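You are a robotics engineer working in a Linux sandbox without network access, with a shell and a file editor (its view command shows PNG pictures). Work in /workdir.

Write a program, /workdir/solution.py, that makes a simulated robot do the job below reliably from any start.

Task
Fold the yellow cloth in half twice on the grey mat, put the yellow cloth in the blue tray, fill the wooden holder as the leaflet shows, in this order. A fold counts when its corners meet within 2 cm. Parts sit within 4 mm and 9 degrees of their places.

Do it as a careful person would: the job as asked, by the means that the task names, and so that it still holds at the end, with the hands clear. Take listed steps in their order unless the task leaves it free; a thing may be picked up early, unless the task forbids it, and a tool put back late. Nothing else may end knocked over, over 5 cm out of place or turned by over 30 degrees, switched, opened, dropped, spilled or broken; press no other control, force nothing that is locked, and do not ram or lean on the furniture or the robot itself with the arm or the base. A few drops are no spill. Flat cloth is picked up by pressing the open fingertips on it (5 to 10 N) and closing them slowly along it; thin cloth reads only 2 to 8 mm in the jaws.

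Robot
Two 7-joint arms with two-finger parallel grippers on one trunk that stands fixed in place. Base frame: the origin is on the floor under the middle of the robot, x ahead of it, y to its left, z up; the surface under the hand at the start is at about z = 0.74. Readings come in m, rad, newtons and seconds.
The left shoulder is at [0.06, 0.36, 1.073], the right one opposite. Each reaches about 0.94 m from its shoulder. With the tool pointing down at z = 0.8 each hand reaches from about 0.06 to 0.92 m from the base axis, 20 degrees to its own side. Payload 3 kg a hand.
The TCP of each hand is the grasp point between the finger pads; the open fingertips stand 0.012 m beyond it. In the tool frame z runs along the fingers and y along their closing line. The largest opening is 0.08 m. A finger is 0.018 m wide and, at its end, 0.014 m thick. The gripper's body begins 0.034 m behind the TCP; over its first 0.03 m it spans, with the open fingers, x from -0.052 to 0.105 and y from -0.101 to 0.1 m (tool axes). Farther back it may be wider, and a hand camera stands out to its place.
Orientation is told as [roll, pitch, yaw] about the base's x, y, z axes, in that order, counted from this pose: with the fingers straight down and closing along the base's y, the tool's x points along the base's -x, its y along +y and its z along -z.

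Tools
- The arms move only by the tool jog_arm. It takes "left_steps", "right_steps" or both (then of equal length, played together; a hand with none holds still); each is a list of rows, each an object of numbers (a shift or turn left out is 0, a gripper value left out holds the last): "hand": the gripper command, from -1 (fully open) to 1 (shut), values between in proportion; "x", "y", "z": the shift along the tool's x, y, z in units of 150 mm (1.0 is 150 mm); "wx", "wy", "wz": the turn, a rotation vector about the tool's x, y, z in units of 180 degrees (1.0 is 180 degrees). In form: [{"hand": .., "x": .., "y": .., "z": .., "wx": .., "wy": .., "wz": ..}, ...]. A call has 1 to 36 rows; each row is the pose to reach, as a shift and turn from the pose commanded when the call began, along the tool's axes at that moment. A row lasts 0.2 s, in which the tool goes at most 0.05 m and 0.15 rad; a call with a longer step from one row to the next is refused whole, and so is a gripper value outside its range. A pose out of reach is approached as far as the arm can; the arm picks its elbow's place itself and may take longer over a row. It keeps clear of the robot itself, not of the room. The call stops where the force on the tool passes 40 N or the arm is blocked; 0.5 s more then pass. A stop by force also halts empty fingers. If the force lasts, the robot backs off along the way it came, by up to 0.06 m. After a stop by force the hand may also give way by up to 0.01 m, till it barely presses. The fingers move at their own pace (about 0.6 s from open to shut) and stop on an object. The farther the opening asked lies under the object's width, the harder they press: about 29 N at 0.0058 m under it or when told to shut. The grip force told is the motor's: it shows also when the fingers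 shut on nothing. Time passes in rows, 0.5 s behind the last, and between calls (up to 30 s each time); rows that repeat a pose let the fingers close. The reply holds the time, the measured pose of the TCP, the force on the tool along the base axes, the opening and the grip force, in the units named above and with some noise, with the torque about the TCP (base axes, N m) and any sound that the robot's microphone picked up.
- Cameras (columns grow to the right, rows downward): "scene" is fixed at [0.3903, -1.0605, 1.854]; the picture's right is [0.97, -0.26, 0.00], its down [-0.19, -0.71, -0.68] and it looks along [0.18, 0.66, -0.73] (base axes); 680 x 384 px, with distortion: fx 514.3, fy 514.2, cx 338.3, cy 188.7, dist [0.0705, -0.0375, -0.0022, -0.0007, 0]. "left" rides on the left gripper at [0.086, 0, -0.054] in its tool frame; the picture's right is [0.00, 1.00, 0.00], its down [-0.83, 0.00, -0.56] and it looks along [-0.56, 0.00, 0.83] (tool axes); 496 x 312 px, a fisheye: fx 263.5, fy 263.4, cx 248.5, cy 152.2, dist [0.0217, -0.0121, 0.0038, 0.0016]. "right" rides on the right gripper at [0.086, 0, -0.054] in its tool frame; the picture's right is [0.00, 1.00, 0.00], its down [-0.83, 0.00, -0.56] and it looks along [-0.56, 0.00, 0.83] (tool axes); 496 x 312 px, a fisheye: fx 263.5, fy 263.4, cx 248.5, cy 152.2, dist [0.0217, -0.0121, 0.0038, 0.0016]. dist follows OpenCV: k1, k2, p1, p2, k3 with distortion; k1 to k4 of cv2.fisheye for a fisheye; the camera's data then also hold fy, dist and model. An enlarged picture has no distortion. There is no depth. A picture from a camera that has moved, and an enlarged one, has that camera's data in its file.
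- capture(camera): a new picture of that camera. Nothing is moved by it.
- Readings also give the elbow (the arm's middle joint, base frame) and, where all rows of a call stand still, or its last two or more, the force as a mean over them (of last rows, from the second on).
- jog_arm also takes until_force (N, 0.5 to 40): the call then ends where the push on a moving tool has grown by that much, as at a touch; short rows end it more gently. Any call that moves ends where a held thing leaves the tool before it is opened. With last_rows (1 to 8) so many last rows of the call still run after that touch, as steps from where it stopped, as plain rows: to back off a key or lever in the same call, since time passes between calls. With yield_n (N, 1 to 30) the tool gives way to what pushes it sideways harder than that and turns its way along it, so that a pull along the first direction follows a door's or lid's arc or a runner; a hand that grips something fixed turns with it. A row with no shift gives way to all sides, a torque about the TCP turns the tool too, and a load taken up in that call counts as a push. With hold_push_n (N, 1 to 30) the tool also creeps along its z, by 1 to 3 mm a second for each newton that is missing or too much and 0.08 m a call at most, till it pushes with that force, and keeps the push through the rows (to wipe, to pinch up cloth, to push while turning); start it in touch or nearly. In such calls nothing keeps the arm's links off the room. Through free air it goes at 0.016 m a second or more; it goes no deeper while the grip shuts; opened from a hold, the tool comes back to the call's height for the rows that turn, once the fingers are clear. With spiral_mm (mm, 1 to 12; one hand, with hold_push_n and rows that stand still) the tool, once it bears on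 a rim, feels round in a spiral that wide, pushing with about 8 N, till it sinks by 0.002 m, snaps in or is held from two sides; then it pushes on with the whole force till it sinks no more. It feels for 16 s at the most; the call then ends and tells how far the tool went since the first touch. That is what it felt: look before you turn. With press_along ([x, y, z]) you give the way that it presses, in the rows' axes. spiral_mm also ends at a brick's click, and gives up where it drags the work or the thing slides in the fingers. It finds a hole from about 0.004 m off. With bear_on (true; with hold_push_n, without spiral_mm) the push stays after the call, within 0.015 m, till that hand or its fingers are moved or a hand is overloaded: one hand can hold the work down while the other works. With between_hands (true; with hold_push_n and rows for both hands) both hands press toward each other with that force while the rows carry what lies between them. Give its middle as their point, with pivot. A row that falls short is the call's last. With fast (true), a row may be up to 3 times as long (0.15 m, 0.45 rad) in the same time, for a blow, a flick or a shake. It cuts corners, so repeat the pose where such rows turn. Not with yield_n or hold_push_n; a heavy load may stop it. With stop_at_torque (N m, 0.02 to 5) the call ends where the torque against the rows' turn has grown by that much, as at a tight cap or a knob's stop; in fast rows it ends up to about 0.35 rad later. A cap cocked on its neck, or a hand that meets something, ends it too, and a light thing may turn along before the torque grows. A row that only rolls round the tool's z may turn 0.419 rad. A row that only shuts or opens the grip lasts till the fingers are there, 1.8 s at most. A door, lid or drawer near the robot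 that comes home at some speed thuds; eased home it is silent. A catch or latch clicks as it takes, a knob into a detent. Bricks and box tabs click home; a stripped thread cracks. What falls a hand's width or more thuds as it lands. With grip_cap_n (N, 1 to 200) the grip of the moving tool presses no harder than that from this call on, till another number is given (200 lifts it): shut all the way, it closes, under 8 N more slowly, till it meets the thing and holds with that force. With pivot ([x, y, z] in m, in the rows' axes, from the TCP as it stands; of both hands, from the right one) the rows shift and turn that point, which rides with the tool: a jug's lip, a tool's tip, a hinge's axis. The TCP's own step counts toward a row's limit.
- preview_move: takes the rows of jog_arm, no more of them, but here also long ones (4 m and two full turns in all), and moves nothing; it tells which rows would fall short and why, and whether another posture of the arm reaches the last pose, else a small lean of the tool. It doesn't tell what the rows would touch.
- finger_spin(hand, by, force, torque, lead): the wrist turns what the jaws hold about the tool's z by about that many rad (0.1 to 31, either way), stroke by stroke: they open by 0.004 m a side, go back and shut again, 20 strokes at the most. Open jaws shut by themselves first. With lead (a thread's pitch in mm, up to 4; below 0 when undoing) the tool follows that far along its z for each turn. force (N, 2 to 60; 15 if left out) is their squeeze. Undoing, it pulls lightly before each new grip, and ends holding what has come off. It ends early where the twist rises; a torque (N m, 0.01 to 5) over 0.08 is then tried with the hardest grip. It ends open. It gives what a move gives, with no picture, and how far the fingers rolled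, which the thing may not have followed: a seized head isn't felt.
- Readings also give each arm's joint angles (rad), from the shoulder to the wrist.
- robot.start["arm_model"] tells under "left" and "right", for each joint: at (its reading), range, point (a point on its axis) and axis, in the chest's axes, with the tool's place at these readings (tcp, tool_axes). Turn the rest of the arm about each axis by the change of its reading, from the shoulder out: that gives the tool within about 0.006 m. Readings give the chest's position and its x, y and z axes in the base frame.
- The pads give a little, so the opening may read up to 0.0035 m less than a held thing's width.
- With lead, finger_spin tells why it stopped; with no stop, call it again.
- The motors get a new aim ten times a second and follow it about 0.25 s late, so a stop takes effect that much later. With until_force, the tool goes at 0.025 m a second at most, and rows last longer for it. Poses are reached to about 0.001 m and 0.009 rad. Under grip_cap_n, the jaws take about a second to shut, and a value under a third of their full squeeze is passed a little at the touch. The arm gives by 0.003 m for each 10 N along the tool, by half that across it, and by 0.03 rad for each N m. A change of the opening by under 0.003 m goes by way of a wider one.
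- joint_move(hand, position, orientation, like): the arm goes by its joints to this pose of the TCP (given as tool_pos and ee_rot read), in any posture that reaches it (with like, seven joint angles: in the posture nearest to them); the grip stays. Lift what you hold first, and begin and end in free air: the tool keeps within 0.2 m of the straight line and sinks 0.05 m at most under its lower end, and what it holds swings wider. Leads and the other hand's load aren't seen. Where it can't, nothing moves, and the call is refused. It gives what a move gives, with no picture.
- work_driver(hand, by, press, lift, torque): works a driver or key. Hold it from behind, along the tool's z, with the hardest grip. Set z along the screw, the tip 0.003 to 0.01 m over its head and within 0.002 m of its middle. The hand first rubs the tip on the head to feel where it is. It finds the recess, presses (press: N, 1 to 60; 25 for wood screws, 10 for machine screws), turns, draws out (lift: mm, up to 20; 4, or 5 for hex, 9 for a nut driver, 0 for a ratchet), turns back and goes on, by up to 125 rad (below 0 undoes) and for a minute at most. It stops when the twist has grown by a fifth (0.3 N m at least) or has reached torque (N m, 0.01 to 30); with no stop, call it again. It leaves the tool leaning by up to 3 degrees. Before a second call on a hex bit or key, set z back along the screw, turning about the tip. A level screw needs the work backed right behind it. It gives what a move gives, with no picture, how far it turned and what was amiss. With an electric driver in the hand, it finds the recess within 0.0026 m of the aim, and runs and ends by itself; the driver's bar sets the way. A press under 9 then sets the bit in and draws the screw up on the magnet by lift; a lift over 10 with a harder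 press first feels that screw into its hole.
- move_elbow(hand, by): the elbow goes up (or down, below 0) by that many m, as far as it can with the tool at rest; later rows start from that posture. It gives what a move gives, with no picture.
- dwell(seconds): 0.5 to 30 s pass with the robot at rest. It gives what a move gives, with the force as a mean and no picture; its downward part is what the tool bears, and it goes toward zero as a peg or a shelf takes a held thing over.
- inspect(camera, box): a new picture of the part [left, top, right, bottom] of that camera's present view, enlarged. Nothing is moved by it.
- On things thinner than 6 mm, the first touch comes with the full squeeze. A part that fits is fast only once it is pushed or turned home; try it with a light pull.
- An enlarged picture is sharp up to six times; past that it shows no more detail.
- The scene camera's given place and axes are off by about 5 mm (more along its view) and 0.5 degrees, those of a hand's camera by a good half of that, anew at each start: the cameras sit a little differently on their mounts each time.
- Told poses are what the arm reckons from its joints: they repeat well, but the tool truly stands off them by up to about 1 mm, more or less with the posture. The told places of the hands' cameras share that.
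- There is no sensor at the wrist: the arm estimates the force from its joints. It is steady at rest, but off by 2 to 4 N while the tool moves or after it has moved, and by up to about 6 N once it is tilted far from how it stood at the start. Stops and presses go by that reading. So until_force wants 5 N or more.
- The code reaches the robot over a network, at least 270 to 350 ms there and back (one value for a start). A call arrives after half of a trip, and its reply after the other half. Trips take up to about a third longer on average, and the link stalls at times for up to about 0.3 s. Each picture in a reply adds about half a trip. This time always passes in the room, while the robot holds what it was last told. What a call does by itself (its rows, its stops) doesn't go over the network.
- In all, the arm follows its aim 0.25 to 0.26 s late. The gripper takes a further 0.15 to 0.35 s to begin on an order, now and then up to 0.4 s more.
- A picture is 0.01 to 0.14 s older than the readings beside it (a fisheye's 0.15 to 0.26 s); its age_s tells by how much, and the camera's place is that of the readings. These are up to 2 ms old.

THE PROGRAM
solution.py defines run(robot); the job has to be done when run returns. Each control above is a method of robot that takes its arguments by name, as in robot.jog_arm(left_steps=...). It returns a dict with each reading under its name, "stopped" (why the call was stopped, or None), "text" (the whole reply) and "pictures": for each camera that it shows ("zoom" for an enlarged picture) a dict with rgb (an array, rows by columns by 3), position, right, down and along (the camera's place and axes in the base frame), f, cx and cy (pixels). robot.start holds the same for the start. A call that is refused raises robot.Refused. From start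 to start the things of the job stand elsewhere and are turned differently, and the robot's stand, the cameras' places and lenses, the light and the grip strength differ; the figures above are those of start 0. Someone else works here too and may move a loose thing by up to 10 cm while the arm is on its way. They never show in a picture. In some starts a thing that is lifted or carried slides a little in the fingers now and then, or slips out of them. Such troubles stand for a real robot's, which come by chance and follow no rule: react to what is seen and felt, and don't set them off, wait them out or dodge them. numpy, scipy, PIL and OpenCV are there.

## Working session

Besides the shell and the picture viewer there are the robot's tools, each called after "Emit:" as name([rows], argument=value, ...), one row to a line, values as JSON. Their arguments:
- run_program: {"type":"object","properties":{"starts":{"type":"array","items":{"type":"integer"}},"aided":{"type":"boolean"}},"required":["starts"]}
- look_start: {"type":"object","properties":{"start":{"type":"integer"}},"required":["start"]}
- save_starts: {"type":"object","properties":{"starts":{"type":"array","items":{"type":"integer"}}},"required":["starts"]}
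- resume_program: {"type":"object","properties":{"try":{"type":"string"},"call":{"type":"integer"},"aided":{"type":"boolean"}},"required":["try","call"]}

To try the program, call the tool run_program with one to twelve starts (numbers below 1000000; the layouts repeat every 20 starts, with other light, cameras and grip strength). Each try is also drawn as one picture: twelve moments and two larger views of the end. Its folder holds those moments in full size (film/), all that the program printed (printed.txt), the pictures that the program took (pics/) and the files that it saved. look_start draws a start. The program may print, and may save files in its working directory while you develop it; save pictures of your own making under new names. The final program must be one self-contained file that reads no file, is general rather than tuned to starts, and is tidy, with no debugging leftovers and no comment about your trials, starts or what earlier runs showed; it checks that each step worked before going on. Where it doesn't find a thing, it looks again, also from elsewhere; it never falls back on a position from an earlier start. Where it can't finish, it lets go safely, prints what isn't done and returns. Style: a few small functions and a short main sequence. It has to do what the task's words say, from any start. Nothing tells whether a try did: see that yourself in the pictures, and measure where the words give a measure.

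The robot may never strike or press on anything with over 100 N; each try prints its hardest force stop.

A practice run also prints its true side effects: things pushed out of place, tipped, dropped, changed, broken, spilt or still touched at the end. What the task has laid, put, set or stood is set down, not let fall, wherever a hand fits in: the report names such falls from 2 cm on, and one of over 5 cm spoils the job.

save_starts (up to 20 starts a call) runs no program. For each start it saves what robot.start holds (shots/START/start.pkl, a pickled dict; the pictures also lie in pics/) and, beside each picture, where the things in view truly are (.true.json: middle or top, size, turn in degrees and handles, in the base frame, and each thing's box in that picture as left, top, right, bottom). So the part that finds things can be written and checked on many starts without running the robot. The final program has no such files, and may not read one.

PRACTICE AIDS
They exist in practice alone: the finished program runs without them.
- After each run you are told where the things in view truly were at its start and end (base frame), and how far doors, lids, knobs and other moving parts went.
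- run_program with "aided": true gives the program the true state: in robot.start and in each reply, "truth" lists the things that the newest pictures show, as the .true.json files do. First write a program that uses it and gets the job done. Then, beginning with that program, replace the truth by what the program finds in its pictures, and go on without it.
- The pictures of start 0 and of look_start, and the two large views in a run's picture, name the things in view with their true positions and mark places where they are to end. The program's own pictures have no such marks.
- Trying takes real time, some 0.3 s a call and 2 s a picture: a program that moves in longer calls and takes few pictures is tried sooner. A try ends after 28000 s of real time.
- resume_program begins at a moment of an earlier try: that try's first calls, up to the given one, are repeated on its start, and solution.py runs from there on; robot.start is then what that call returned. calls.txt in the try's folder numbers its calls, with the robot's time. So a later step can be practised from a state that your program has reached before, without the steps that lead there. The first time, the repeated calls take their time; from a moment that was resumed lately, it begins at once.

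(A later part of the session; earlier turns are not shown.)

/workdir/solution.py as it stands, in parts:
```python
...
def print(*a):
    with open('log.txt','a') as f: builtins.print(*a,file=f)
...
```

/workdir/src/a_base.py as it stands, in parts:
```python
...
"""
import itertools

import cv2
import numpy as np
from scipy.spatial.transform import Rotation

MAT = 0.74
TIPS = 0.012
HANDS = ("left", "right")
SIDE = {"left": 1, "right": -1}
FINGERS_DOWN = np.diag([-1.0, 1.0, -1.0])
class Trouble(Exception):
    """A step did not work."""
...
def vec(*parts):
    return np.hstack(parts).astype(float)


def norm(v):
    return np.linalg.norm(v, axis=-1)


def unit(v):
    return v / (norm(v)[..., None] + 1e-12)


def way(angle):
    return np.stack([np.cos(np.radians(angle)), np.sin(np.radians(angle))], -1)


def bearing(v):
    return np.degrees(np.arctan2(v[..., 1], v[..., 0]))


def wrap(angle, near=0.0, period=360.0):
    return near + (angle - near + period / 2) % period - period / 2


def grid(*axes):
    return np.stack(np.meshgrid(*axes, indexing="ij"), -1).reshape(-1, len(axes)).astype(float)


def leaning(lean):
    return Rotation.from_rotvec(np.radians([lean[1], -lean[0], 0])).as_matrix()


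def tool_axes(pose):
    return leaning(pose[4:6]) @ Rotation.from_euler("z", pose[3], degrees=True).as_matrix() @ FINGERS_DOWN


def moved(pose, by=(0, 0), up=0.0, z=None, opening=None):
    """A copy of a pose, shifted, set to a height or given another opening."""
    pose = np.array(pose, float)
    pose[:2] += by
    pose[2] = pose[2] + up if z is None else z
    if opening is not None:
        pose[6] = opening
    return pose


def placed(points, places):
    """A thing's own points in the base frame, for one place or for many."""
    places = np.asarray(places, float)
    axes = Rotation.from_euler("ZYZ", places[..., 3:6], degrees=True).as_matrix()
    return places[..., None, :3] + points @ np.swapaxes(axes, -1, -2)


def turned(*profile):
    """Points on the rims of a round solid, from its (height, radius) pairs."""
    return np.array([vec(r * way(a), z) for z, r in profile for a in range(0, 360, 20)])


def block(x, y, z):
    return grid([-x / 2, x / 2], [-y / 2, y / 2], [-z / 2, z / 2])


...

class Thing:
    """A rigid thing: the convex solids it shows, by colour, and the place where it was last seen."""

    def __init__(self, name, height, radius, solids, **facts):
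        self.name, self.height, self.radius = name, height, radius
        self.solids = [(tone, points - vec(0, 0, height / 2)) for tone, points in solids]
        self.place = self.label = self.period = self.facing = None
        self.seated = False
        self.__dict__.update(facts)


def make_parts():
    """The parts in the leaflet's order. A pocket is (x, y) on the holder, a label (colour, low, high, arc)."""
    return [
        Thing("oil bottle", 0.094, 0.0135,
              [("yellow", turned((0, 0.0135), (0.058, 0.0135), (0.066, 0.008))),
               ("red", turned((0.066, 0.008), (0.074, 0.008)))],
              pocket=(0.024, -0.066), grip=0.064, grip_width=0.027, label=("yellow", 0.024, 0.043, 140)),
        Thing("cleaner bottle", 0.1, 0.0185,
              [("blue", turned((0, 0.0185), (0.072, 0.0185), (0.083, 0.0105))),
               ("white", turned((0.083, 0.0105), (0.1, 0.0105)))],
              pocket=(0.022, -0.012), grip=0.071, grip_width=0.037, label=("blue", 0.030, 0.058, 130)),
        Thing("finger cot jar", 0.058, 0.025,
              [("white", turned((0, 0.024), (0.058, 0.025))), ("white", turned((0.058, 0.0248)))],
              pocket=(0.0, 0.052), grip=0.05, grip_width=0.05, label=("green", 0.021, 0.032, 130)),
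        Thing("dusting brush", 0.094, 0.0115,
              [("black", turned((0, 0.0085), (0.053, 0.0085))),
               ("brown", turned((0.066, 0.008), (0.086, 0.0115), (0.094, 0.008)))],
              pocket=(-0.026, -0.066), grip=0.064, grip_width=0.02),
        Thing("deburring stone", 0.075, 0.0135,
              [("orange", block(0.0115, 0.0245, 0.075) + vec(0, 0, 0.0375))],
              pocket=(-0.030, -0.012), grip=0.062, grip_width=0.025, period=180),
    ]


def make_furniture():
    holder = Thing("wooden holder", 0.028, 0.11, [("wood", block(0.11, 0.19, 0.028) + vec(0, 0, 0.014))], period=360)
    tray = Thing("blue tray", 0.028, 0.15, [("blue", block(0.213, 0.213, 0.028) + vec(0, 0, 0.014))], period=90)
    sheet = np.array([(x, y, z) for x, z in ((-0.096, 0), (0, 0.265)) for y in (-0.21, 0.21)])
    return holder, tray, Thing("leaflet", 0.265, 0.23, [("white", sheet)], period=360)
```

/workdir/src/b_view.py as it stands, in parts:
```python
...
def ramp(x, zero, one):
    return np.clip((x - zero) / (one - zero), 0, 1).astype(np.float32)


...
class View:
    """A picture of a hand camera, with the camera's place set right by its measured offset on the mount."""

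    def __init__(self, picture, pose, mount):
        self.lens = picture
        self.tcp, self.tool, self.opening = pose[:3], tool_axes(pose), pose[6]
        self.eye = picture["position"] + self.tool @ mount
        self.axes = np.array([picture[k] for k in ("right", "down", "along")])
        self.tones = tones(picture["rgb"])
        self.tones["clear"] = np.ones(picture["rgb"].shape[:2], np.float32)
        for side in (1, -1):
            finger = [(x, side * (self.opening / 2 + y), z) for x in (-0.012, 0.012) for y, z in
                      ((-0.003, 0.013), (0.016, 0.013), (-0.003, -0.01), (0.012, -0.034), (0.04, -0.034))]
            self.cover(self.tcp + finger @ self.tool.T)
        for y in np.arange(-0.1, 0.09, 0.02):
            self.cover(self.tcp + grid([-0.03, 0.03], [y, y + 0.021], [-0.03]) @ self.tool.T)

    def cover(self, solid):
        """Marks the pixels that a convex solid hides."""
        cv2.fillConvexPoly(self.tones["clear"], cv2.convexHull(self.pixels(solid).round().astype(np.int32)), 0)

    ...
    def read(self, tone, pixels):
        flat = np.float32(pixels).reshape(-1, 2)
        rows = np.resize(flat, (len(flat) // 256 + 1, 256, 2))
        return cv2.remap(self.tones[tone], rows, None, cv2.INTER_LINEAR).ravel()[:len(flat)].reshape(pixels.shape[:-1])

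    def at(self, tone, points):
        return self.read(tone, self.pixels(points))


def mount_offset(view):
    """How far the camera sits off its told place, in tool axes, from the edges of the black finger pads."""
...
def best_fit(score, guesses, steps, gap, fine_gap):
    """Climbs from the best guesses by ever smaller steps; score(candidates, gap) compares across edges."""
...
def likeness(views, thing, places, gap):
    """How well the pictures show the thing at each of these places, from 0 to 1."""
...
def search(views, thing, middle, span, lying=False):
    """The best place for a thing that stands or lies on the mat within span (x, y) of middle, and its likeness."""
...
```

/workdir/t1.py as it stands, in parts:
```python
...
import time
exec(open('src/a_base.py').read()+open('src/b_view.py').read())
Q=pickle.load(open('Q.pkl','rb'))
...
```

```bash
cd /workdir && python3 - <<'EOF'
s=open('src/a_base.py').read()
s=s.replace('''def moved(pose''','''def hand_pose(hand, position, axes, opening):
    """The pose of a tool with these axes; its yaw is counted within the wrist's range."""
    lean = unit(axes[:2, 2]) * np.degrees(np.arccos(np.clip(-axes[2, 2], -1, 1)))
    yaw = bearing((leaning(lean).T @ axes @ FINGERS_DOWN)[:2, 0])
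    return vec(position, wrap(yaw, easy_yaw(hand, position)), lean, opening)


def shoulder(hand):
    return vec(0.06, 0.36 * SIDE[hand], 1.073)


def easy_yaw(hand, position):
    """The yaw in the middle of the wrist's range."""
    return bearing(position[:2] - shoulder(hand)[:2]) - 45 * SIDE[hand]


def within_reach(hand, pose):
    along = tool_axes(pose)[:, 2]
    flange = pose[:3] - 0.207 * along - shoulder(hand)
    wrist = flange - 0.088 * unit(flange - along * (flange @ along))
    return 0.27 < norm(wrist) < 0.706 and abs(pose[3] - easy_yaw(hand, pose)) < 140


def moved(pose''')
a=s.index('class Thing'); b=s.index('def make_parts')
s=s[:a]+'''class Thing:
    """A rigid thing: the convex solids it shows, by colour, points that fill it, and where it was last seen."""

    def __init__(self, name, height, radius, solids, bulk=None, **facts):
        if bulk is None:
            rims = np.vstack([points for _, points in solids] + [turned((height, 0.002))])
            bulk = np.vstack([rims[rims[:, 2] > 0][::2] * (1, 1, k) for k in np.linspace(0, 1, 7)])
        self.name, self.height, self.radius = name, height, radius
        self.solids = [(tone, points - (0, 0, height / 2)) for tone, points in solids]
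        self.bulk = bulk - (0, 0, height / 2)
        self.place = self.label = self.period = None
        self.seated = False
        self.__dict__.update(facts)


'''+s[b:]
a=s.index('def make_furniture')
s=s[:a]+'''def make_box(name, tone, x, y, period):
    top = grid(np.linspace(-x / 2, x / 2, 13), np.linspace(-y / 2, y / 2, 13), [0.014, 0.028])
    return Thing(name, 0.028, np.hypot(x, y) / 2, [(tone, block(x, y, 0.028))], top, period=period)


def make_leaflet():
    def sheet(across, upward):
        return np.array([(0.084 * (k - 1), y, 0.265 * k) for y, k in grid(across, upward)])

    return Thing("leaflet", 0.265, 0.23, [("white", sheet([-0.21, 0.21], [0, 1]))],
                 sheet(np.linspace(-0.25, 0.25, 26), np.linspace(0, 1, 14)), period=360)


'''
s=s.replace("grid([-x / 2, x / 2], [-y / 2, y / 2], [-z / 2, z / 2])","grid([-x / 2, x / 2], [-y / 2, y / 2], [0, z])").replace("block(0.0115, 0.0245, 0.075) + vec(0, 0, 0.0375)","block(0.0115, 0.0245, 0.075)")
s=s.replace("(0.058, 0.0135), (0.066, 0.008)","(0.059, 0.0135), (0.067, 0.008)").replace("turned((0.066, 0.008), (0.074, 0.008))","turned((0.067, 0.008), (0.076, 0.008))")
s=s.replace("import itertools\n\n","")
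open('src/a_base.py','w').write(s)
s=open('src/b_view.py').read()
s=s.replace('''    def __init__(self, picture, pose, mount):
        self.lens = picture
        self.tcp, self.tool, self.opening = pose[:3], tool_axes(pose), pose[6]
        self.eye = picture["position"] + self.tool @ mount
        self.axes = np.array([picture[k] for k in ("right", "down", "along")])
''','''    def __init__(self, picture, opening, mount):
        told_place, told_axes, offset = mount
        self.lens, self.opening = picture, opening
        self.axes = np.array([picture[k] for k in ("right", "down", "along")])
        self.tool = self.axes.T @ told_axes
        self.tcp = picture["position"] - self.tool @ told_place
        self.eye = picture["position"] + self.tool @ offset
''')
open('src/b_view.py','w').write(s)
EOF
cat > src/c_cell.py <<'EOF'
# ---------------------------------------------------------------- the robot and its surroundings

class Cell:
    """The robot, its last readings and what is known of the things before it."""

    def __init__(self, robot):
        self.robot, self.now = robot, robot.dwell(seconds=0.5)
        self.opening = {hand: self.now[hand + "_width"] for hand in HANDS}
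        self.mounts = {hand: self.measure_mount(hand) for hand in HANDS}
        self.parts = make_parts()
        self.holder = make_box("wooden holder", "wood", 0.11, 0.19, 360)
        self.tray = make_box("blue tray", "blue", 0.213, 0.213, 90)
        self.leaflet = make_leaflet()
        self.things = self.parts + [self.holder, self.tray, self.leaflet]
        self.front = self.right_end = None
        self.cloth = np.zeros((0, 2))

    def pose(self, hand):
        axes = Rotation.from_euler("xyz", self.now[hand + "_ee_rot"]).as_matrix() @ FINGERS_DOWN
        return hand_pose(hand, np.array(self.now[hand + "_tool_pos"]), axes, self.opening[hand])

    def width(self, hand):
        return self.now[hand + "_width"]

    def measure_mount(self, hand):
        picture, pose = self.robot.capture(camera=hand)["pictures"][hand], self.pose(hand)
        tool = tool_axes(pose)
        told = (picture["position"] - pose[:3]) @ tool, np.array([picture[k] for k in ("right", "down", "along")]) @ tool
        return [*told, np.zeros(3)]

    def look(self, hand):
        view = View(self.robot.capture(camera=hand)["pictures"][hand], self.width(hand), self.mounts[hand])
        keep(self, hand, view)  #dbg
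        return view

    def move(self, paths, step=0.04, **options):
        """Takes one hand or both through their poses. Tells whether they got to the last one."""
        tracks = rows_along({hand: [self.pose(hand), *path] for hand, path in paths.items()}, step)
        goal = {hand: track[-1] for hand, track in tracks.items()}
        while len(next(iter(tracks.values()))):
            count = min(int(np.argmax(np.append(abs(track[:36, 3] - track[0, 3]) > 150, True))) for track in tracks.values())
            self.now = self.robot.jog_arm(**{hand + "_steps": self.rows(hand, track[:count])
                                             for hand, track in tracks.items()}, **options)
            tracks = {hand: track[count:] for hand, track in tracks.items()}
            if self.now["stopped"]:
                if "as was asked" not in self.now["stopped"]: log(self, "STOP", self.now["stopped"])  #dbg
                return False
        if not options and any(norm(self.pose(h)[:3] - p[:3]) > 0.008 for h, p in goal.items()): log(self, "SHORT", goal, [self.pose(h) for h in goal], self.now["text"][:300])  #dbg
        return all(norm(self.pose(hand)[:3] - pose[:3]) < 0.008 and norm(self.pose(hand)[3:6] - pose[3:6]) < 4
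                   for hand, pose in goal.items())

    def rows(self, hand, track):
        start, rows = self.pose(hand), []
        axes = tool_axes(start)
        for pose in track:
            turn = Rotation.from_matrix(axes.T @ tool_axes(pose)).as_rotvec() / np.pi
            rows.append(dict(zip(("x", "y", "z", "wx", "wy", "wz"), vec((pose - start)[:3] @ axes / 0.15, turn).tolist())))
            if abs(pose[6] - self.opening[hand]) > 1e-4:
                rows[-1]["hand"] = float(np.clip(1 - pose[6] / 0.04, -1, 1))
                self.opening[hand] = pose[6]
        return rows

    def must_move(self, paths, step=0.04):
        if not self.move(paths, step):
            raise Trouble("a hand did not get to where it was sent")

    def obstacles(self, *but):
        return np.vstack([placed(thing.bulk, thing.place) for thing in self.things
                          if thing.place is not None and thing not in but] + [np.zeros((1, 3))])

    def route(self, hand, goal, height, load=None):
        """Up, across and down to a pose, at the first height from the given one on at which the way is free."""
        start, points = self.pose(hand), self.obstacles(load and load[0])
        if load:
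            points = np.vstack([points, np.c_[self.cloth, np.full(len(self.cloth), MAT + 0.05)]])
        for z in np.append(np.arange(max(height, goal[2]), 1.08, 0.02), max(1.08, goal[2])):
            ends = [moved(start, z=max(z, start[2])), moved(goal, z=z)]
            if all(clearance(pose, points, load and load[1]) > 0.01 for pose in np.linspace(*ends, 16)[1:]):
                break
        return ends + [goal]

    def go(self, hand, goal, height=MAT + 0.14, load=None):
        self.must_move({hand: self.route(hand, goal, height, load)})


def rows_along(paths, step):
    """Cuts paths of equal length into rows that the arms can do, all hands in time with each other."""
    tracks = {hand: [] for hand in paths}
    for leg in range(1, len(next(iter(paths.values())))):
        changes = [path[leg] - path[leg - 1] for path in paths.values()]
        count = max(max(norm(c[:3]) / step, norm(c[3:6]) / 7, abs(c[6]) / max(2 * step, 0.005)) for c in changes)
        for hand, path in paths.items():
            tracks[hand].extend(np.linspace(path[leg - 1], path[leg], int(np.ceil(count - 0.01).clip(1)) + 1)[1:])
    return {hand: np.array(track) for hand, track in tracks.items()}


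def clearance(pose, points, load=None):
    """The least distance from the gripper, and from what it carries (points in tool axes), to the given points."""
    half = pose[6] / 2
    boxes = [((-0.010, half, -0.010), (0.010, half + 0.015, TIPS)), ((-0.012, half, -0.034), (0.012, half + 0.033, -0.010)),
             ((-0.034, 0, -0.2), (0.034, 0.101, -0.034)), ((-0.052, 0, -0.2), (0.105, 0.05, -0.034))]
    if load is not None:
        boxes.append((load.min(0), load.max(0)))
    local = (points[norm(points[:, :2] - pose[:2]) < 0.25] - pose[:3]) @ tool_axes(pose)
    local[:, 1] = abs(local[:, 1])
    return min(norm(local - local.clip(low, high)).min(initial=0.1) for low, high in boxes)


def lowest_point(pose):
    """The height of the lowest corner of the gripper's body."""
    return pose[2] + (grid([-0.052, 0.105], [-0.1, 0.1], [-0.034]) @ tool_axes(pose)[2]).min()


def stretched(hand, pose):
    """The pose, with as much lean away from the shoulder as the arm needs to get there."""
    outward = unit(pose[:2] - shoulder(hand)[:2])
    trials = [pose + vec(0, 0, 0, 0, outward * lean, 0) for lean in range(0, 23, 2)]
    return next((trial for trial in trials if within_reach(hand, trial)), trials[-1])


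def rest_pose(hand):
    return vec(0.42, 0.48 * SIDE[hand], 1.05, 0, 0, 0, 0.08)


def park(cell, *hands):
    cell.must_move({hand: cell.route(hand, rest_pose(hand), 1.05) for hand in hands})


def survey_views(cell, shift=0.0):
    """Four pictures of the mat from high up."""
    views = []
    for x, left_y, right_y in ((0.50, 0.30, -0.10), (0.58, 0.12, -0.42)):
        goals = {"left": vec(x + shift, left_y + shift, 1.1, 0, -15, 0, 0.08),
                 "right": vec(x + shift, right_y + shift, 1.1, 0, -15, 0, 0.08)}
        cell.must_move({hand: cell.route(hand, goal, 1.1) for hand, goal in goals.items()})
        views += [cell.look(hand) for hand in HANDS]
    return views


def mat_edge(views, axis, span, other):
    """Where along x (axis 0) or y (axis 1) the grey mat begins."""
    marks = np.arange(*span, 0.002)
    points = grid(marks, np.linspace(*other, 60), [MAT])[:, [axis, 1 - axis, 2]].reshape(len(marks), 60, 3)
    shown = [view.at("clear", points) for view in views]
    total = sum(view.at("grey", points) * np.exp(view.at("light", points)) * s for view, s in zip(views, shown))
    level = np.median(total / (sum(shown) + 1e-3), 1)
    return marks[np.flatnonzero(level < 0.55 * np.median(level[-20:])).max(initial=0)]


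def find(cell, thing, views, middle=None, span=(0.13, 0.13), least=0.2):
    """Looks for a thing around its last place, standing or lying, and notes where it is."""
    middle = thing.place[:2] if middle is None else middle
    place, mark = search(views, thing, middle, span)
    if mark < 0.4 and thing in cell.parts:
        place, mark = max((place, mark + 0.03), search(views, thing, middle, span, True), key=lambda pair: pair[1])
    seen(cell, thing, place, mark)  #dbg
    if mark >= least:
        thing.place = place
    return mark >= least


def survey(cell):
    """Measures the cameras' offsets, the mat's edges and where everything stands."""
    views = survey_views(cell)
    for hand, own in zip(HANDS, (views[::2], views[1::2])):
        cell.mounts[hand][2] = np.mean([mount_offset(view) for view in own], 0)
        log(cell, "mount", hand, [mount_offset(view) for view in own])  #dbg
        for view in own:
            view.eye += view.tool @ cell.mounts[hand][2]
    cell.front = mat_edge(views, 0, (0.3, 0.72), (-0.1, 0.55))
    cell.right_end = mat_edge(views, 1, (-0.8, -0.3), (cell.front + 0.02, cell.front + 0.25))
    log(cell, "edges", cell.front, cell.right_end)  #dbg
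    find_all(cell, cell.things, views)
    return views


def find_all(cell, things, views=None):
    """Searches the whole mat for these things, and again from elsewhere for those that don't show."""
    regions = {cell.tray: ((0.27, 0.35), (0.3, 0.35)), cell.leaflet: ((0.5, -0.25), (0.16, 0.3))}
    for shift in (0.0, 0.07, -0.07):
        views = views if views and not shift else survey_views(cell, shift)
        missing = []
        for thing in things:
            middle, span = regions.get(thing, ((0.22, -0.2), (0.22, 0.45)))
            if not find(cell, thing, views, vec(middle) + (cell.front, 0), span):
                missing.append(thing)
        if not missing:
            return
        things = missing
    raise Trouble(f"the {things[0].name} is nowhere to be seen")


def notice_changes(cell, view, *but):
    """Follows loose things that should show in a picture at their places and don't."""
    for thing in cell.parts + [cell.holder, cell.tray]:
        if thing not in but and not thing.seated and view.at("clear", placed(thing.bulk, thing.place)).mean() > 0.7:
            if likeness([view], thing, thing.place[None], 0.006)[0] < 0.25:
                find(cell, thing, [view], least=0.45)


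def look_at(cell, hand, spot, yaw, z=MAT + 0.145):
    """A picture of a spot from close above, from about the side that the yaw gives."""
    points = cell.obstacles()
    trials = [(abs(turn) + 400 * back + 600 * up, wrap(yaw + turn, easy_yaw(hand, spot)), back, up)
              for turn in range(-180, 180, 20) for back in (0, 0.04, 0.08, 0.14) for up in (0, 0.05, 0.15)]
    for _, yaw, back, up in sorted(trials):
        pose = stretched(hand, vec(spot - 0.01 * way(yaw) - back * unit(spot - shoulder(hand)[:2]), z + up, yaw, 0, 0, 0.08))
        if within_reach(hand, pose) and clearance(pose, points) > 0.02:
            cell.go(hand, pose)
            return cell.look(hand)
    raise Trouble("there is no place to look from")


EOF
cat > src/d_parts.py <<'EOF'
# ---------------------------------------------------------------- the parts

HOLDER_TOP = MAT + 0.028
POCKET_FLOOR = MAT + 0.006


def label_direction(part, views):
    """The bearing in which a standing part's label faces, and by how much the pictures leave that open."""
    tone, low, high, arc = part.label
    angles, evidence = np.arange(0, 360, 3), 0
    ring = np.c_[part.place[:2] + way(angles) * (part.radius - 0.0005), np.full(len(angles), MAT)]
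    points = ring[:, None] + np.linspace((0, 0, low), (0, 0, high), 5)
    for view in views:
        facing = ramp((unit(view.eye[:2] - ring[:, :2]) * way(angles)).sum(1), 0.25, 0.5)
        colour = view.at(tone, points)
        label = colour if tone == "green" else (1 - colour) * view.at("grey", points)
        bare = view.at("grey", points) * (1 - colour) if tone == "green" else colour
        evidence = evidence + facing * ((label - bare) * view.at("clear", points)).mean(1)
    marks = (abs(wrap(angles[:, None] - angles)) < arc / 2) @ evidence
    likely = angles[marks > marks.max() - 0.6]
    middle = bearing(way(likely).sum(0))
    return middle, abs(wrap(likely - middle)).max()


def locate(cell, part, read_label):
    """Looks at a loose part from close by. The yaw of a labelled one is then 0 when its label faces the robot."""
    views, yaw = [], 0
    for _ in range(6):
        aim = part.place[:2]
        view = look_at(cell, "right", aim, yaw)
        notice_changes(cell, view, part)
        if not find(cell, part, [view], least=0.3):
            find_all(cell, [part])
            park(cell, "left")
            views, yaw = [], yaw + 60
            continue
        views = views + [view] if norm(part.place[:2] - aim) < 0.008 else [view]
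        if norm(part.place[:2] - aim) > 0.03:
            continue
        if not (part.label and read_label) or part.place[4]:
            return
        facing, doubt = label_direction(part, views)
        part.place[3] = yaw = facing + 180
        log(cell, "label", wrap(part.place[3]), doubt, "true", wrap(truth(cell, part.name).get("yaw", np.nan) + 90))  #dbg
        if doubt <= 7 or len(views) > 2:
            return
    raise Trouble(f"the {part.name} does not show clearly")


def grasp_pose(part, place, grasp, opening):
    """The right hand's pose on a part at a place; a grasp is (spin, pitch, height) on the part."""
    spin, pitch, height = grasp
    axes = Rotation.from_euler("ZYZ", place[3:6], degrees=True) * Rotation.from_euler("ZY", (spin, -pitch), degrees=True)
    position = placed(vec(0, 0, height - part.height / 2)[None], place)[0]
    return hand_pose("right", position, axes.as_matrix() @ FINGERS_DOWN, opening)


def pick_pose(part, grasp):
    pose = grasp_pose(part, part.place, grasp, part.grip_width + 0.018)
    return moved(pose, up=max(0, MAT + 0.0165 - pose[2]))


def strain(pose, points):
    """What speaks against a pose of the right hand; infinite where it is out of reach or would touch something."""
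    if not within_reach("right", pose) or not within_reach("right", moved(pose, up=0.06)) or lowest_point(pose) < MAT + 0.003:
        return np.inf
    room = clearance(pose, points)
    return np.inf if room < 0.003 else 0.02 / min(room, 0.015) + (abs(pose[3] - easy_yaw("right", pose)) / 140) ** 4


def plan_grasp(cell, part, goals):
    """The best grasp with which the part can be taken and put at one of the goals, and that goal; or None."""
    points = cell.obstacles(part)
    if part.place[4]:
        grasps = [(spin, pitch * (1 if spin else -1), part.height * 0.62) for spin in (0, 180) for pitch in (55, 60, 65, 70)]
        grasps = [(spin, -pitch, height) for spin, pitch, height in grasps]
    else:
        grasps = grid((0, 180) if part.period else range(0, 360, 15), (0, 12, -12, 24, -24), (part.grip, part.grip + 0.007))
    plans = []
    for grasp in grasps:
        cost = strain(pick_pose(part, grasp), points) + abs(grasp[1]) / 20 + 150 * abs(grasp[2] - part.grip)
        if np.isfinite(cost):
            plans += [(cost + strain(grasp_pose(part, goal, grasp, part.grip_width + 0.012), points) + extra, grasp, goal)
                      for goal, extra in goals]
    for cost, grasp, goal in sorted(plans, key=lambda plan: plan[0])[:1]:
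        if np.isfinite(cost):
            log(cell, "plan", part.name, round(cost, 2), grasp, goal, pick_pose(part, grasp), grasp_pose(part, goal, grasp, 0))  #dbg
            return grasp, goal
    return None


def pick(cell, part, grasp):
    """Takes hold of a part after a last look. Gives the part's frame in tool axes, or None if it got away."""
    planned, pose = part.place.copy(), pick_pose(part, grasp)
    cell.go("right", moved(pose, z=max(pose[2] + 0.05, part.place[2] * 2 - MAT + 0.03), opening=0.08))
    view = cell.look("right")
    notice_changes(cell, view, part)
    if not find(cell, part, [view], least=0.3) or norm(part.place[:3] - planned[:3]) > 0.008:
        return None
    part.place[3] = part.place[3] if part.place[4] and not part.period else wrap(part.place[3], planned[3], part.period or 1e-9)
    pose = pick_pose(part, grasp)
    if clearance(pose, cell.obstacles(part)) < 0.001:
        return None
    above = moved(pose, z=cell.pose("right")[2])
    cell.must_move({"right": [above] * 3})
    if cell.move({"right": [pose]}, 0.01, until_force=10):
        cell.move({"right": [pose]})
        cell.move({"right": [moved(pose, opening=part.grip_width - 0.012), moved(pose, opening=0), moved(pose, opening=0)]}, 0.004)
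        log(cell, "gripped", cell.width("right"), cell.pose("right") - pose, truth(cell, part.name))  #dbg
        if cell.width("right") > 0.007:
            return frame(part.place, cell.pose("right"))
    cell.move({"right": [moved(cell.pose("right"), opening=pose[6])] * 3 + [above]})
    return None


def frame(place, pose):
    """The middle and axes, in tool axes, of a thing at a place that the jaws have centred between them."""
    tool = tool_axes(pose)
    return (place[:3] - pose[:3]) @ tool * (1, 0, 1), tool.T @ Rotation.from_euler("ZYZ", place[3:6], degrees=True).as_matrix()


def carrying_pose(hold, goal):
    """The right hand's pose that brings the held part to a place."""
    tool = Rotation.from_euler("ZYZ", goal[3:6], degrees=True).as_matrix() @ hold[1].T
    return hand_pose("right", goal[:3] - tool @ hold[0], tool, 0)


def carry(cell, part, hold, goal):
    """Brings the held part to a little above a place. Gives a picture from there and how the part now sits in the jaws."""
    load = part, hold[0] + part.bulk @ hold[1].T
    height = cell.pose("right")[2] + (0.14 if part.place[4] else 0.02)
    cell.move({"right": cell.route("right", moved(carrying_pose(hold, goal), up=goal_gap(part, goal)), height, load)}, 0.03)
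    if cell.width("right") < 0.006 or cell.now["stopped"]:
        part.place[:2] = cell.pose("right")[:2]
        raise Trouble(f"the {part.name} slipped")
    view = cell.look("right")
    return view, hold_seen(cell, view, part, hold)


def goal_gap(part, goal):
    return 0.02 if goal[2] - part.height / 2 < MAT + 0.001 else HOLDER_TOP - POCKET_FLOOR + 0.02


def hold_seen(cell, view, part, hold):
    """The hold as the picture shows it, if the part has slid or tipped between the pads; else as it was."""
    closing = view.tool[:, 1]
    yaw = bearing(closing) - 90
    axes = Rotation.from_euler("z", -yaw, degrees=True).as_matrix() @ view.tool @ hold[1]
    place = vec(view.tcp + view.tool @ hold[0], yaw, np.degrees(np.arcsin(axes[0, 2])), bearing(axes[:2, 0]))
    steps = np.array([vec(way(yaw) * 0.003, 0, 0, 0, 0), vec(0, 0, 0.003, 0, 0, 0), vec(0, 0, 0, 0, 4, 0)])
    best, mark = best_fit(lambda trials, gap: likeness([view], part, trials, gap),
                          place + grid(range(-4, 5), range(-6, 2), range(-5, 6)) @ steps, steps * 0.7, 0.003, 0.0007)
    marks = likeness([view], part, np.array([place, best]), 0.0015)
    log(cell, "in hand", best - place, marks, "width", cell.width("right"), "true", truth(cell, part.name).get("centre", np.nan) - place[:3], truth(cell, part.name).get("tilt"))  #dbg
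    view.cover(placed(part.bulk * 1.1, best))
    if marks[1] < 0.3 or marks[0] > 0.75 * marks[1]:
        return hold
    return frame(best, hand_pose("right", view.tcp, view.tool, 0))


def let_go(cell, part):
    pose = moved(cell.pose("right"), up=0.0005)
    loose = moved(pose, opening=max(cell.width("right"), part.grip_width) + 0.012)
    cell.opening["right"] = cell.width("right") - 0.004
    cell.move({"right": [loose] * 2}, 0.003)
    cell.must_move({"right": [moved(loose, z=MAT + 0.145)]}, 0.025)


def pocket_rims():
    """Points on the rims of the holder's pockets and on its outline, and the way from each toward the bright wood."""
    ring = way(np.arange(0, 360, 15))
    rounds = ((0.024, -0.066, 0.015), (0.022, -0.012, 0.02), (0.0, 0.052, 0.0255), (-0.026, -0.066, 0.01))
    rims = [np.c_[(x, y) + ring * radius, ring] for x, y, radius in rounds]
    for middle, half, sign in (((-0.030, -0.012), (0.007, 0.0135), 1), ((0, 0), (0.0545, 0.0945), -1)):
        for side in way(np.arange(0, 360, 90)):
            points = middle + (side + np.linspace(-0.75, 0.75, 6)[:, None] * side[::-1]) * half
            rims.append(np.c_[points, np.tile(side * sign, (6, 1))])
    return np.vstack(rims)


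def find_pockets(cell, view):
    """Sets the holder's place exactly, by the pockets that nothing hides. Tells whether they showed."""
    rims = pocket_rims()
    for part in cell.parts:
        if part.seated:
            view.cover(placed(part.bulk * 1.1, part.place))

    def score(places, gap):
        bright, dark = (placed(np.c_[rims[:, :2] + k * rims[:, 2:], np.full(len(rims), 0.014)], places) for k in (gap, -gap))
        shown = view.at("clear", bright) * view.at("clear", dark)
        contrast = np.tanh(2 * (view.at("light", bright) - view.at("light", dark))) * view.at("wood", bright)
        return (shown * contrast).sum(1) / (shown.sum(1) + 10)

    near = np.arange(-0.012, 0.0121, 0.003)
    guesses = cell.holder.place + grid(near, near, [0], (-4, -2, 0, 2, 4), [0], [0])
    place, mark = best_fit(score, guesses, np.diag([0.002, 0.002, 0, 1.2, 0, 0])[[0, 1, 3]], 0.003, 0.0007)
    seen(cell, cell.holder, place, mark)  #dbg
    if mark > 0.35:
        cell.holder.place = place
        for part in cell.parts:
            if part.seated:
                part.place = pocket_place(cell, part)
    return mark > 0.35


def check_holder(cell):
    """Looks at the holder from above, and finds it anew if it has been moved."""
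    for _ in range(3):
        view = look_at(cell, "right", cell.holder.place[:2] - (0.03, 0), 0, MAT + 0.17)
        if find_pockets(cell, view):
            return view
        if not find(cell, cell.holder, [view], least=0.4):
            find_all(cell, [cell.holder])
            park(cell, "left")
    raise Trouble("the holder's pockets do not show")


def pocket_place(cell, part, spin=0):
    spot = placed(vec(part.pocket, 0)[None], cell.holder.place)[0, :2]
    return vec(spot, POCKET_FLOOR + part.height / 2, cell.holder.place[3], 0, spin)


def insert(cell, part, hold, spin):
    """Lowers the held part into its pocket, feeling for it if it meets the rim, and lets go once it is down."""
    for attempt in range(4):
        view, hold = carry(cell, part, hold, pocket_place(cell, part, spin))
        if not find_pockets(cell, view):
            find(cell, cell.holder, [view], least=0.3)
            continue
        seat = carrying_pose(hold, pocket_place(cell, part, spin))
        over_rim = moved(seat, up=HOLDER_TOP - POCKET_FLOOR + 0.004)
        cell.move({"right": [moved(over_rim, up=0.012)]})
        if cell.move({"right": [over_rim]}, 0.005, until_force=7):
            cell.move({"right": [over_rim]})
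            log(cell, "over rim", cell.pose("right") - over_rim, truth(cell, part.name).get("centre", np.nan) - pocket_place(cell, part)[:3])  #dbg
            cell.move({"right": [moved(seat, up=-0.006)]}, 0.004, until_force=7)
        log(cell, "lowered", cell.pose("right") - seat, cell.now["right_ft_force"], truth(cell, part.name))  #dbg
        if cell.pose("right")[2] > seat[2] + 0.005:
            cell.move({"right": [cell.pose("right")] * 3}, hold_push_n=7, spiral_mm=5)
            log(cell, "SPIRAL", cell.pose("right") - seat, cell.now["text"][:400], truth(cell, part.name))  #dbg
        if cell.pose("right")[2] < seat[2] + 0.012:
            return let_go(cell, part)
    set_down(cell, part, hold, vec(free_spot(cell, part), MAT + part.height / 2, cell.holder.place[3], 0, spin))
    raise Trouble(f"the {part.name} did not go into its pocket")


def set_down(cell, part, hold, goal):
    """Stands the held part on the mat."""
    view, hold = carry(cell, part, hold, goal)
    pose = carrying_pose(hold, goal)
    cell.move({"right": [moved(pose, up=0.015)]})
    cell.move({"right": [moved(pose, up=-0.008)]}, 0.004, until_force=6)
    log(cell, "set down", cell.pose("right") - pose, truth(cell, part.name))  #dbg
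    part.place = vec(goal[:3], goal[3] + goal[5], 0, 0)
    let_go(cell, part)


def free_spot(cell, part, left_limit=0.0):
    """A spot on the mat, right of the limit and in easy reach, with room around it."""
    spots = grid(np.arange(cell.front + 0.05, max(cell.front + 0.17, 0.76), 0.01),
                 np.arange(cell.right_end + 0.06, max(left_limit, cell.right_end + 0.2), 0.01))
    points = np.vstack([cell.obstacles(part)[:, :2], cell.cloth])
    room = cKDTree(points).query(spots)[0] - part.radius
    inland = np.minimum(spots[:, 0] - cell.front, spots[:, 1] - cell.right_end)
    return spots[np.argmax(np.minimum(room, 0.06) + 0.2 * np.minimum(inland, 0.11) - 0.05 * norm(spots - part.place[:2]))]


def restand(cell, part, left_limit=0.0):
    """Stands a part upright on a free spot, turned as nearly as can be as it is to sit. Tells whether it did."""
    spot = free_spot(cell, part, left_limit)
    period = 360 if part.label else part.period or 1e-9
    goals = [(vec(spot, MAT + part.height / 2, 0, 0, spin), abs(wrap(spin, 0, period)) / 40) for spin in range(0, 360, 30)]
    plan = plan_grasp(cell, part, goals)
    if plan is None:
        return False
    hold = pick(cell, part, plan[0])
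    if hold is not None:
        set_down(cell, part, hold, plan[1])
    return True


def make_room(cell, part, left_limit=0.0):
    """Moves the part, or else the nearest loose neighbour that keeps the hand from it."""
    loose = [other for other in cell.parts if not other.seated]
    for other in sorted(loose, key=lambda other: norm(other.place[:2] - part.place[:2]))[:3]:
        if other is not part:
            locate(cell, other, False)
        if restand(cell, other, left_limit):
            return
    raise Trouble(f"the hand cannot get at the {part.name}")


def is_seated(cell, part):
    """Looks whether the part stands in its pocket."""
    check = pocket_place(cell, part)
    part.place, part.seated = check, True
    view = check_holder(cell)
    view = View(view.lens, view.opening, cell.mounts["right"])
    mark = likeness([view], part, pocket_place(cell, part)[None], 0.003)[0]
    log(cell, "SEATED", part.name, mark, truth(cell, part.name))  #dbg
    part.seated = mark > 0.25
    return part.seated


def seat_part(cell, part):
    """One go at bringing a part into its pocket, or at least to where that can be done. Tells whether it sits."""
    locate(cell, part, True)
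    spins = [0] if part.label else range(0, 360, part.period or 30)
    plan = None if part.place[4] else plan_grasp(cell, part, [(pocket_place(cell, part, spin), 0) for spin in spins])
    if plan is None:
        return make_room(cell, part)
    hold = pick(cell, part, plan[0])
    if hold is None:
        return False
    insert(cell, part, hold, plan[1][5])
    return is_seated(cell, part)


def fill_holder(cell):
    park(cell, "left")
    check_holder(cell)
    for part in cell.parts:
        persist(cell, 7, f"the {part.name} is not in the holder", seat_part, part)


EOF
cat > src/f_main.py <<'EOF'
# ---------------------------------------------------------------- the job

def free_hands(cell):
    """Sets down whatever is held, opens the hands and lifts them clear."""
    for hand in HANDS:
        if cell.opening[hand] < 0.005:
            if cell.width(hand) > 0.0008 and cell.pose(hand)[0] > cell.front:
                cell.move({hand: [moved(cell.pose(hand), z=MAT + 0.03)]}, 0.01, until_force=6)
            cell.move({hand: [moved(cell.pose(hand), opening=cell.width(hand) + 0.02)] * 3})
        cell.move({hand: [moved(cell.pose(hand), z=max(cell.pose(hand)[2], MAT + 0.16))]}, 0.03)


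def persist(cell, tries, failure, step, *args):
    """Repeats a step till it reports success."""
    for _ in range(tries):
        try:
            if step(cell, *args):
                return
        except (Trouble, cell.robot.Refused) as trouble:
            print("Trying again:", trouble)
            log(cell, "TROUBLE", trouble)  #dbg
            free_hands(cell)
    raise Trouble(failure)


def run(robot):
    cell = Cell(robot)
    try:
        survey(cell)
        fill_holder(cell)
    except (Trouble, robot.Refused) as trouble:
        print("Not done:", trouble)
        free_hands(cell)
    park(cell, *HANDS)
EOF
cat > src/dbg.py <<'EOF'
import pickle, time
np.set_printoptions(precision=4, suppress=True, linewidth=250)
_T = {}; _N = [0]
def truth(cell, name):
    for t in cell.now.get("truth", []): _T[t["name"]] = t
    return {k: v for k, v in _T.get(name, {}).items() if k not in ("name", "box", "size")}
def log(cell, *a):
    with open("log.txt", "a") as f: print(f"[{cell.now['t']:.0f} v{_N[0]-1}]", *a, file=f)
def seen(cell, thing, place, mark):
    t = truth(cell, thing.name)
    log(cell, "seen", thing.name, place[:5], round(float(mark), 2), "err", np.round((place[:2] - t["centre"][:2]) * 1e3, 1) if t else "")
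def keep(cell, hand, view):
    with open("views.pkl", "ab") as f: pickle.dump((view.lens, view.opening, cell.mounts[hand], cell.now["t"], cell.now.get("truth")), f)
    _N[0] += 1
EOF
cat > build.sh <<'EOF'
#!/bin/bash
# build.sh [final | extra-file]  : joins src/[a-f]_*.py into solution.py
cd /workdir
if [ "$1" = final ]; then cat src/[a-f]_*.py | grep -v '#dbg$' > solution.py
else cat src/[a-f]_*.py src/dbg.py $1 > solution.py; fi
python3 -c "import ast;ast.parse(open('solution.py').read())"
EOF
chmod +x build.sh; sed -i 's/^from scipy.spatial.transform/from scipy.spatial import cKDTree\nfrom scipy.spatial.transform/' src/a_base.py; ./build.sh
```

```text
(no output)
```

Emit:
run_program(starts=[1020,1024,1021,1029], aided=true)

```text
start 1020: the program ran to its end; ended at 109 s after 24 calls; force stops 0; side effects: none; picture: runs/016_start1020/film.png
truly, at the start (base frame, m): yellow cloth middle [0.63, 0.098, 0.755], its own corners [[0.652, 0.12, 0.741], [0.682, 0.06, 0.741], [0.52, 0.056, 0.741], [0.588, 0.225, 0.743]], 27% lying open; grey mat top [0.78, 0.045, 0.74], turned -90.0 degrees; cloth tray top [0.591, 0.393, 0.744], turned -106.0 degrees; finger cot jar middle [0.632, -0.468, 0.769], turned -78.0 degrees; cleaner bottle middle [0.516, -0.148, 0.79], turned -97.0 degrees; oil bottle middle [0.49, -0.287, 0.787], turned -133.0 degrees; dusting brush middle [0.547, -0.328, 0.787], turned -91.0 degrees; deburring stone middle [0.575, -0.149, 0.777], turned -40.0 degrees; wooden holder middle [0.705, -0.285, 0.754], turned -90.0 degrees; blue tray middle [0.591, 0.393, 0.754], turned -106.0 degrees
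truly, at the end (base frame, m): yellow cloth middle [0.63, 0.098, 0.755], its own corners [[0.652, 0.12, 0.741], [0.682, 0.06, 0.741], [0.52, 0.056, 0.741], [0.588, 0.225, 0.743]], 27% lying open; grey mat top [0.78, 0.045, 0.74], turned -90.0 degrees; cloth tray top [0.591, 0.393, 0.744], turned -106.0 degrees; finger cot jar middle [0.632, -0.468, 0.769], turned -78.0 degrees; cleaner bottle middle [0.516, -0.148, 0.79], turned -97.0 degrees; oil bottle middle [0.49, -0.287, 0.787], turned -133.0 degrees; dusting brush middle [0.547, -0.328, 0.787], turned -91.0 degrees; deburring stone middle [0.575, -0.149, 0.777], turned -40.0 degrees; blue tray middle [0.591, 0.393, 0.754], turned -106.0 degrees
Not done: the oil bottle is nowhere to be seen

start 1024: the program ran to its end; ended at 84 s after 24 calls; force stops 0; side effects: none; picture: runs/016_start1024/film.png
truly, at the start (base frame, m): yellow cloth middle [0.791, 0.09, 0.76], its own corners [[0.798, 0.121, 0.743], [0.859, 0.069, 0.741], [0.714, 0.002, 0.741], [0.701, 0.204, 0.741]], 32% lying open; grey mat top [0.93, 0.095, 0.74], turned -90.0 degrees; cloth tray top [0.787, 0.4, 0.744], turned -93.0 degrees; finger cot jar middle [0.867, -0.398, 0.769], turned -125.0 degrees; cleaner bottle middle [0.632, -0.199, 0.79], turned -25.0 degrees; oil bottle middle [0.695, -0.168, 0.787], turned 44.0 degrees; dusting brush middle [0.742, -0.327, 0.787], turned -81.0 degrees; deburring stone middle [0.787, -0.079, 0.777], turned -64.0 degrees; blue tray middle [0.787, 0.4, 0.754], turned -93.0 degrees
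truly, at the end (base frame, m): yellow cloth middle [0.791, 0.09, 0.76], its own corners [[0.798, 0.121, 0.743], [0.859, 0.069, 0.741], [0.714, 0.002, 0.741], [0.701, 0.204, 0.741]], 32% lying open; grey mat top [0.93, 0.095, 0.74], turned -90.0 degrees; cloth tray top [0.787, 0.4, 0.744], turned -93.0 degrees; finger cot jar middle [0.867, -0.398, 0.769], turned -125.0 degrees; cleaner bottle middle [0.632, -0.199, 0.79], turned -25.0 degrees; oil bottle middle [0.695, -0.168, 0.787], turned 44.0 degrees; dusting brush middle [0.742, -0.327, 0.787], turned -81.0 degrees; deburring stone middle [0.787, -0.079, 0.777], turned -64.0 degrees
Not done: the finger cot jar is nowhere to be seen

start 1021: the program ran to its end; ended at 378 s after 200 calls; force stops 0; side effects: none; picture: runs/016_start1021/film.png
truly, at the start (base frame, m): yellow cloth middle [0.671, 0.027, 0.755], its own corners [[0.684, 0.049, 0.741], [0.73, -0.003, 0.741], [0.573, -0.042, 0.741], [0.593, 0.153, 0.741]], 33% lying open; grey mat top [0.83, 0.045, 0.74], turned -90.0 degrees; cloth tray top [0.809, 0.371, 0.744], turned -60.0 degrees; finger cot jar middle [0.766, -0.073, 0.769], turned 50.0 degrees; cleaner bottle middle [0.549, -0.289, 0.79], turned 106.0 degrees; oil bottle middle [0.519, -0.123, 0.787], turned -96.0 degrees; dusting brush middle [0.633, -0.369, 0.787], turned -100.0 degrees; deburring stone middle [0.546, -0.211, 0.777], turned -104.0 degrees; wooden holder middle [0.755, -0.285, 0.754], turned -90.0 degrees; blue tray middle [0.809, 0.371, 0.754], turned -60.0 degrees
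truly, at the end (base frame, m): yellow cloth middle [0.671, 0.027, 0.755], its own corners [[0.684, 0.049, 0.741], [0.73, -0.003, 0.741], [0.573, -0.042, 0.741], [0.593, 0.153, 0.741]], 33% lying open; grey mat top [0.83, 0.045, 0.74], turned -90.0 degrees; cloth tray top [0.809, 0.371, 0.744], turned -60.0 degrees; finger cot jar middle [0.753, -0.232, 0.775], turned -99.0 degrees; cleaner bottle middle [0.776, -0.296, 0.796], turned -76.0 degrees; oil bottle middle [0.779, -0.351, 0.793], turned -97.0 degrees; dusting brush middle [0.73, -0.351, 0.793], turned -99.0 degrees; deburring stone middle [0.586, -0.211, 0.777], turned -91.0 degrees
Not done: the deburring stone is not in the holder

start 1029: the program ran to its end; ended at 380 s after 200 calls; force stops 0; side effects: none; picture: runs/016_start1029/film.png
truly, at the start (base frame, m): yellow cloth middle [0.693, -0.011, 0.757], its own corners [[0.691, 0.01, 0.741], [0.748, -0.035, 0.741], [0.619, -0.102, 0.741], [0.586, 0.083, 0.741]], 30% lying open; grey mat top [0.88, -0.005, 0.74], turned -90.0 degrees; cloth tray top [0.846, 0.258, 0.744], turned -127.0 degrees; finger cot jar middle [0.668, -0.165, 0.769], turned 146.0 degrees; cleaner bottle middle [0.66, -0.432, 0.79], turned 107.0 degrees; oil bottle middle [0.577, -0.155, 0.787], turned -97.0 degrees; dusting brush middle [0.647, -0.345, 0.787], turned -59.0 degrees; deburring stone middle [0.67, -0.302, 0.777], turned -38.0 degrees; blue tray middle [0.846, 0.258, 0.754], turned -127.0 degrees; wooden holder middle [0.805, -0.335, 0.754], turned -90.0 degrees
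truly, at the end (base frame, m): yellow cloth middle [0.693, -0.011, 0.757], its own corners [[0.691, 0.01, 0.741], [0.748, -0.035, 0.741], [0.619, -0.102, 0.741], [0.586, 0.083, 0.741]], 30% lying open; grey mat top [0.88, -0.005, 0.74], turned -90.0 degrees; cloth tray top [0.846, 0.258, 0.744], turned -127.0 degrees; finger cot jar middle [0.804, -0.282, 0.775], turned -86.0 degrees; cleaner bottle middle [0.826, -0.347, 0.796], turned -72.0 degrees; oil bottle middle [0.829, -0.401, 0.793], turned -102.0 degrees; dusting brush middle [0.78, -0.4, 0.793], turned -88.0 degrees; deburring stone middle [0.673, -0.298, 0.777], turned -90.0 degrees
Not done: the deburring stone is not in the holder
```

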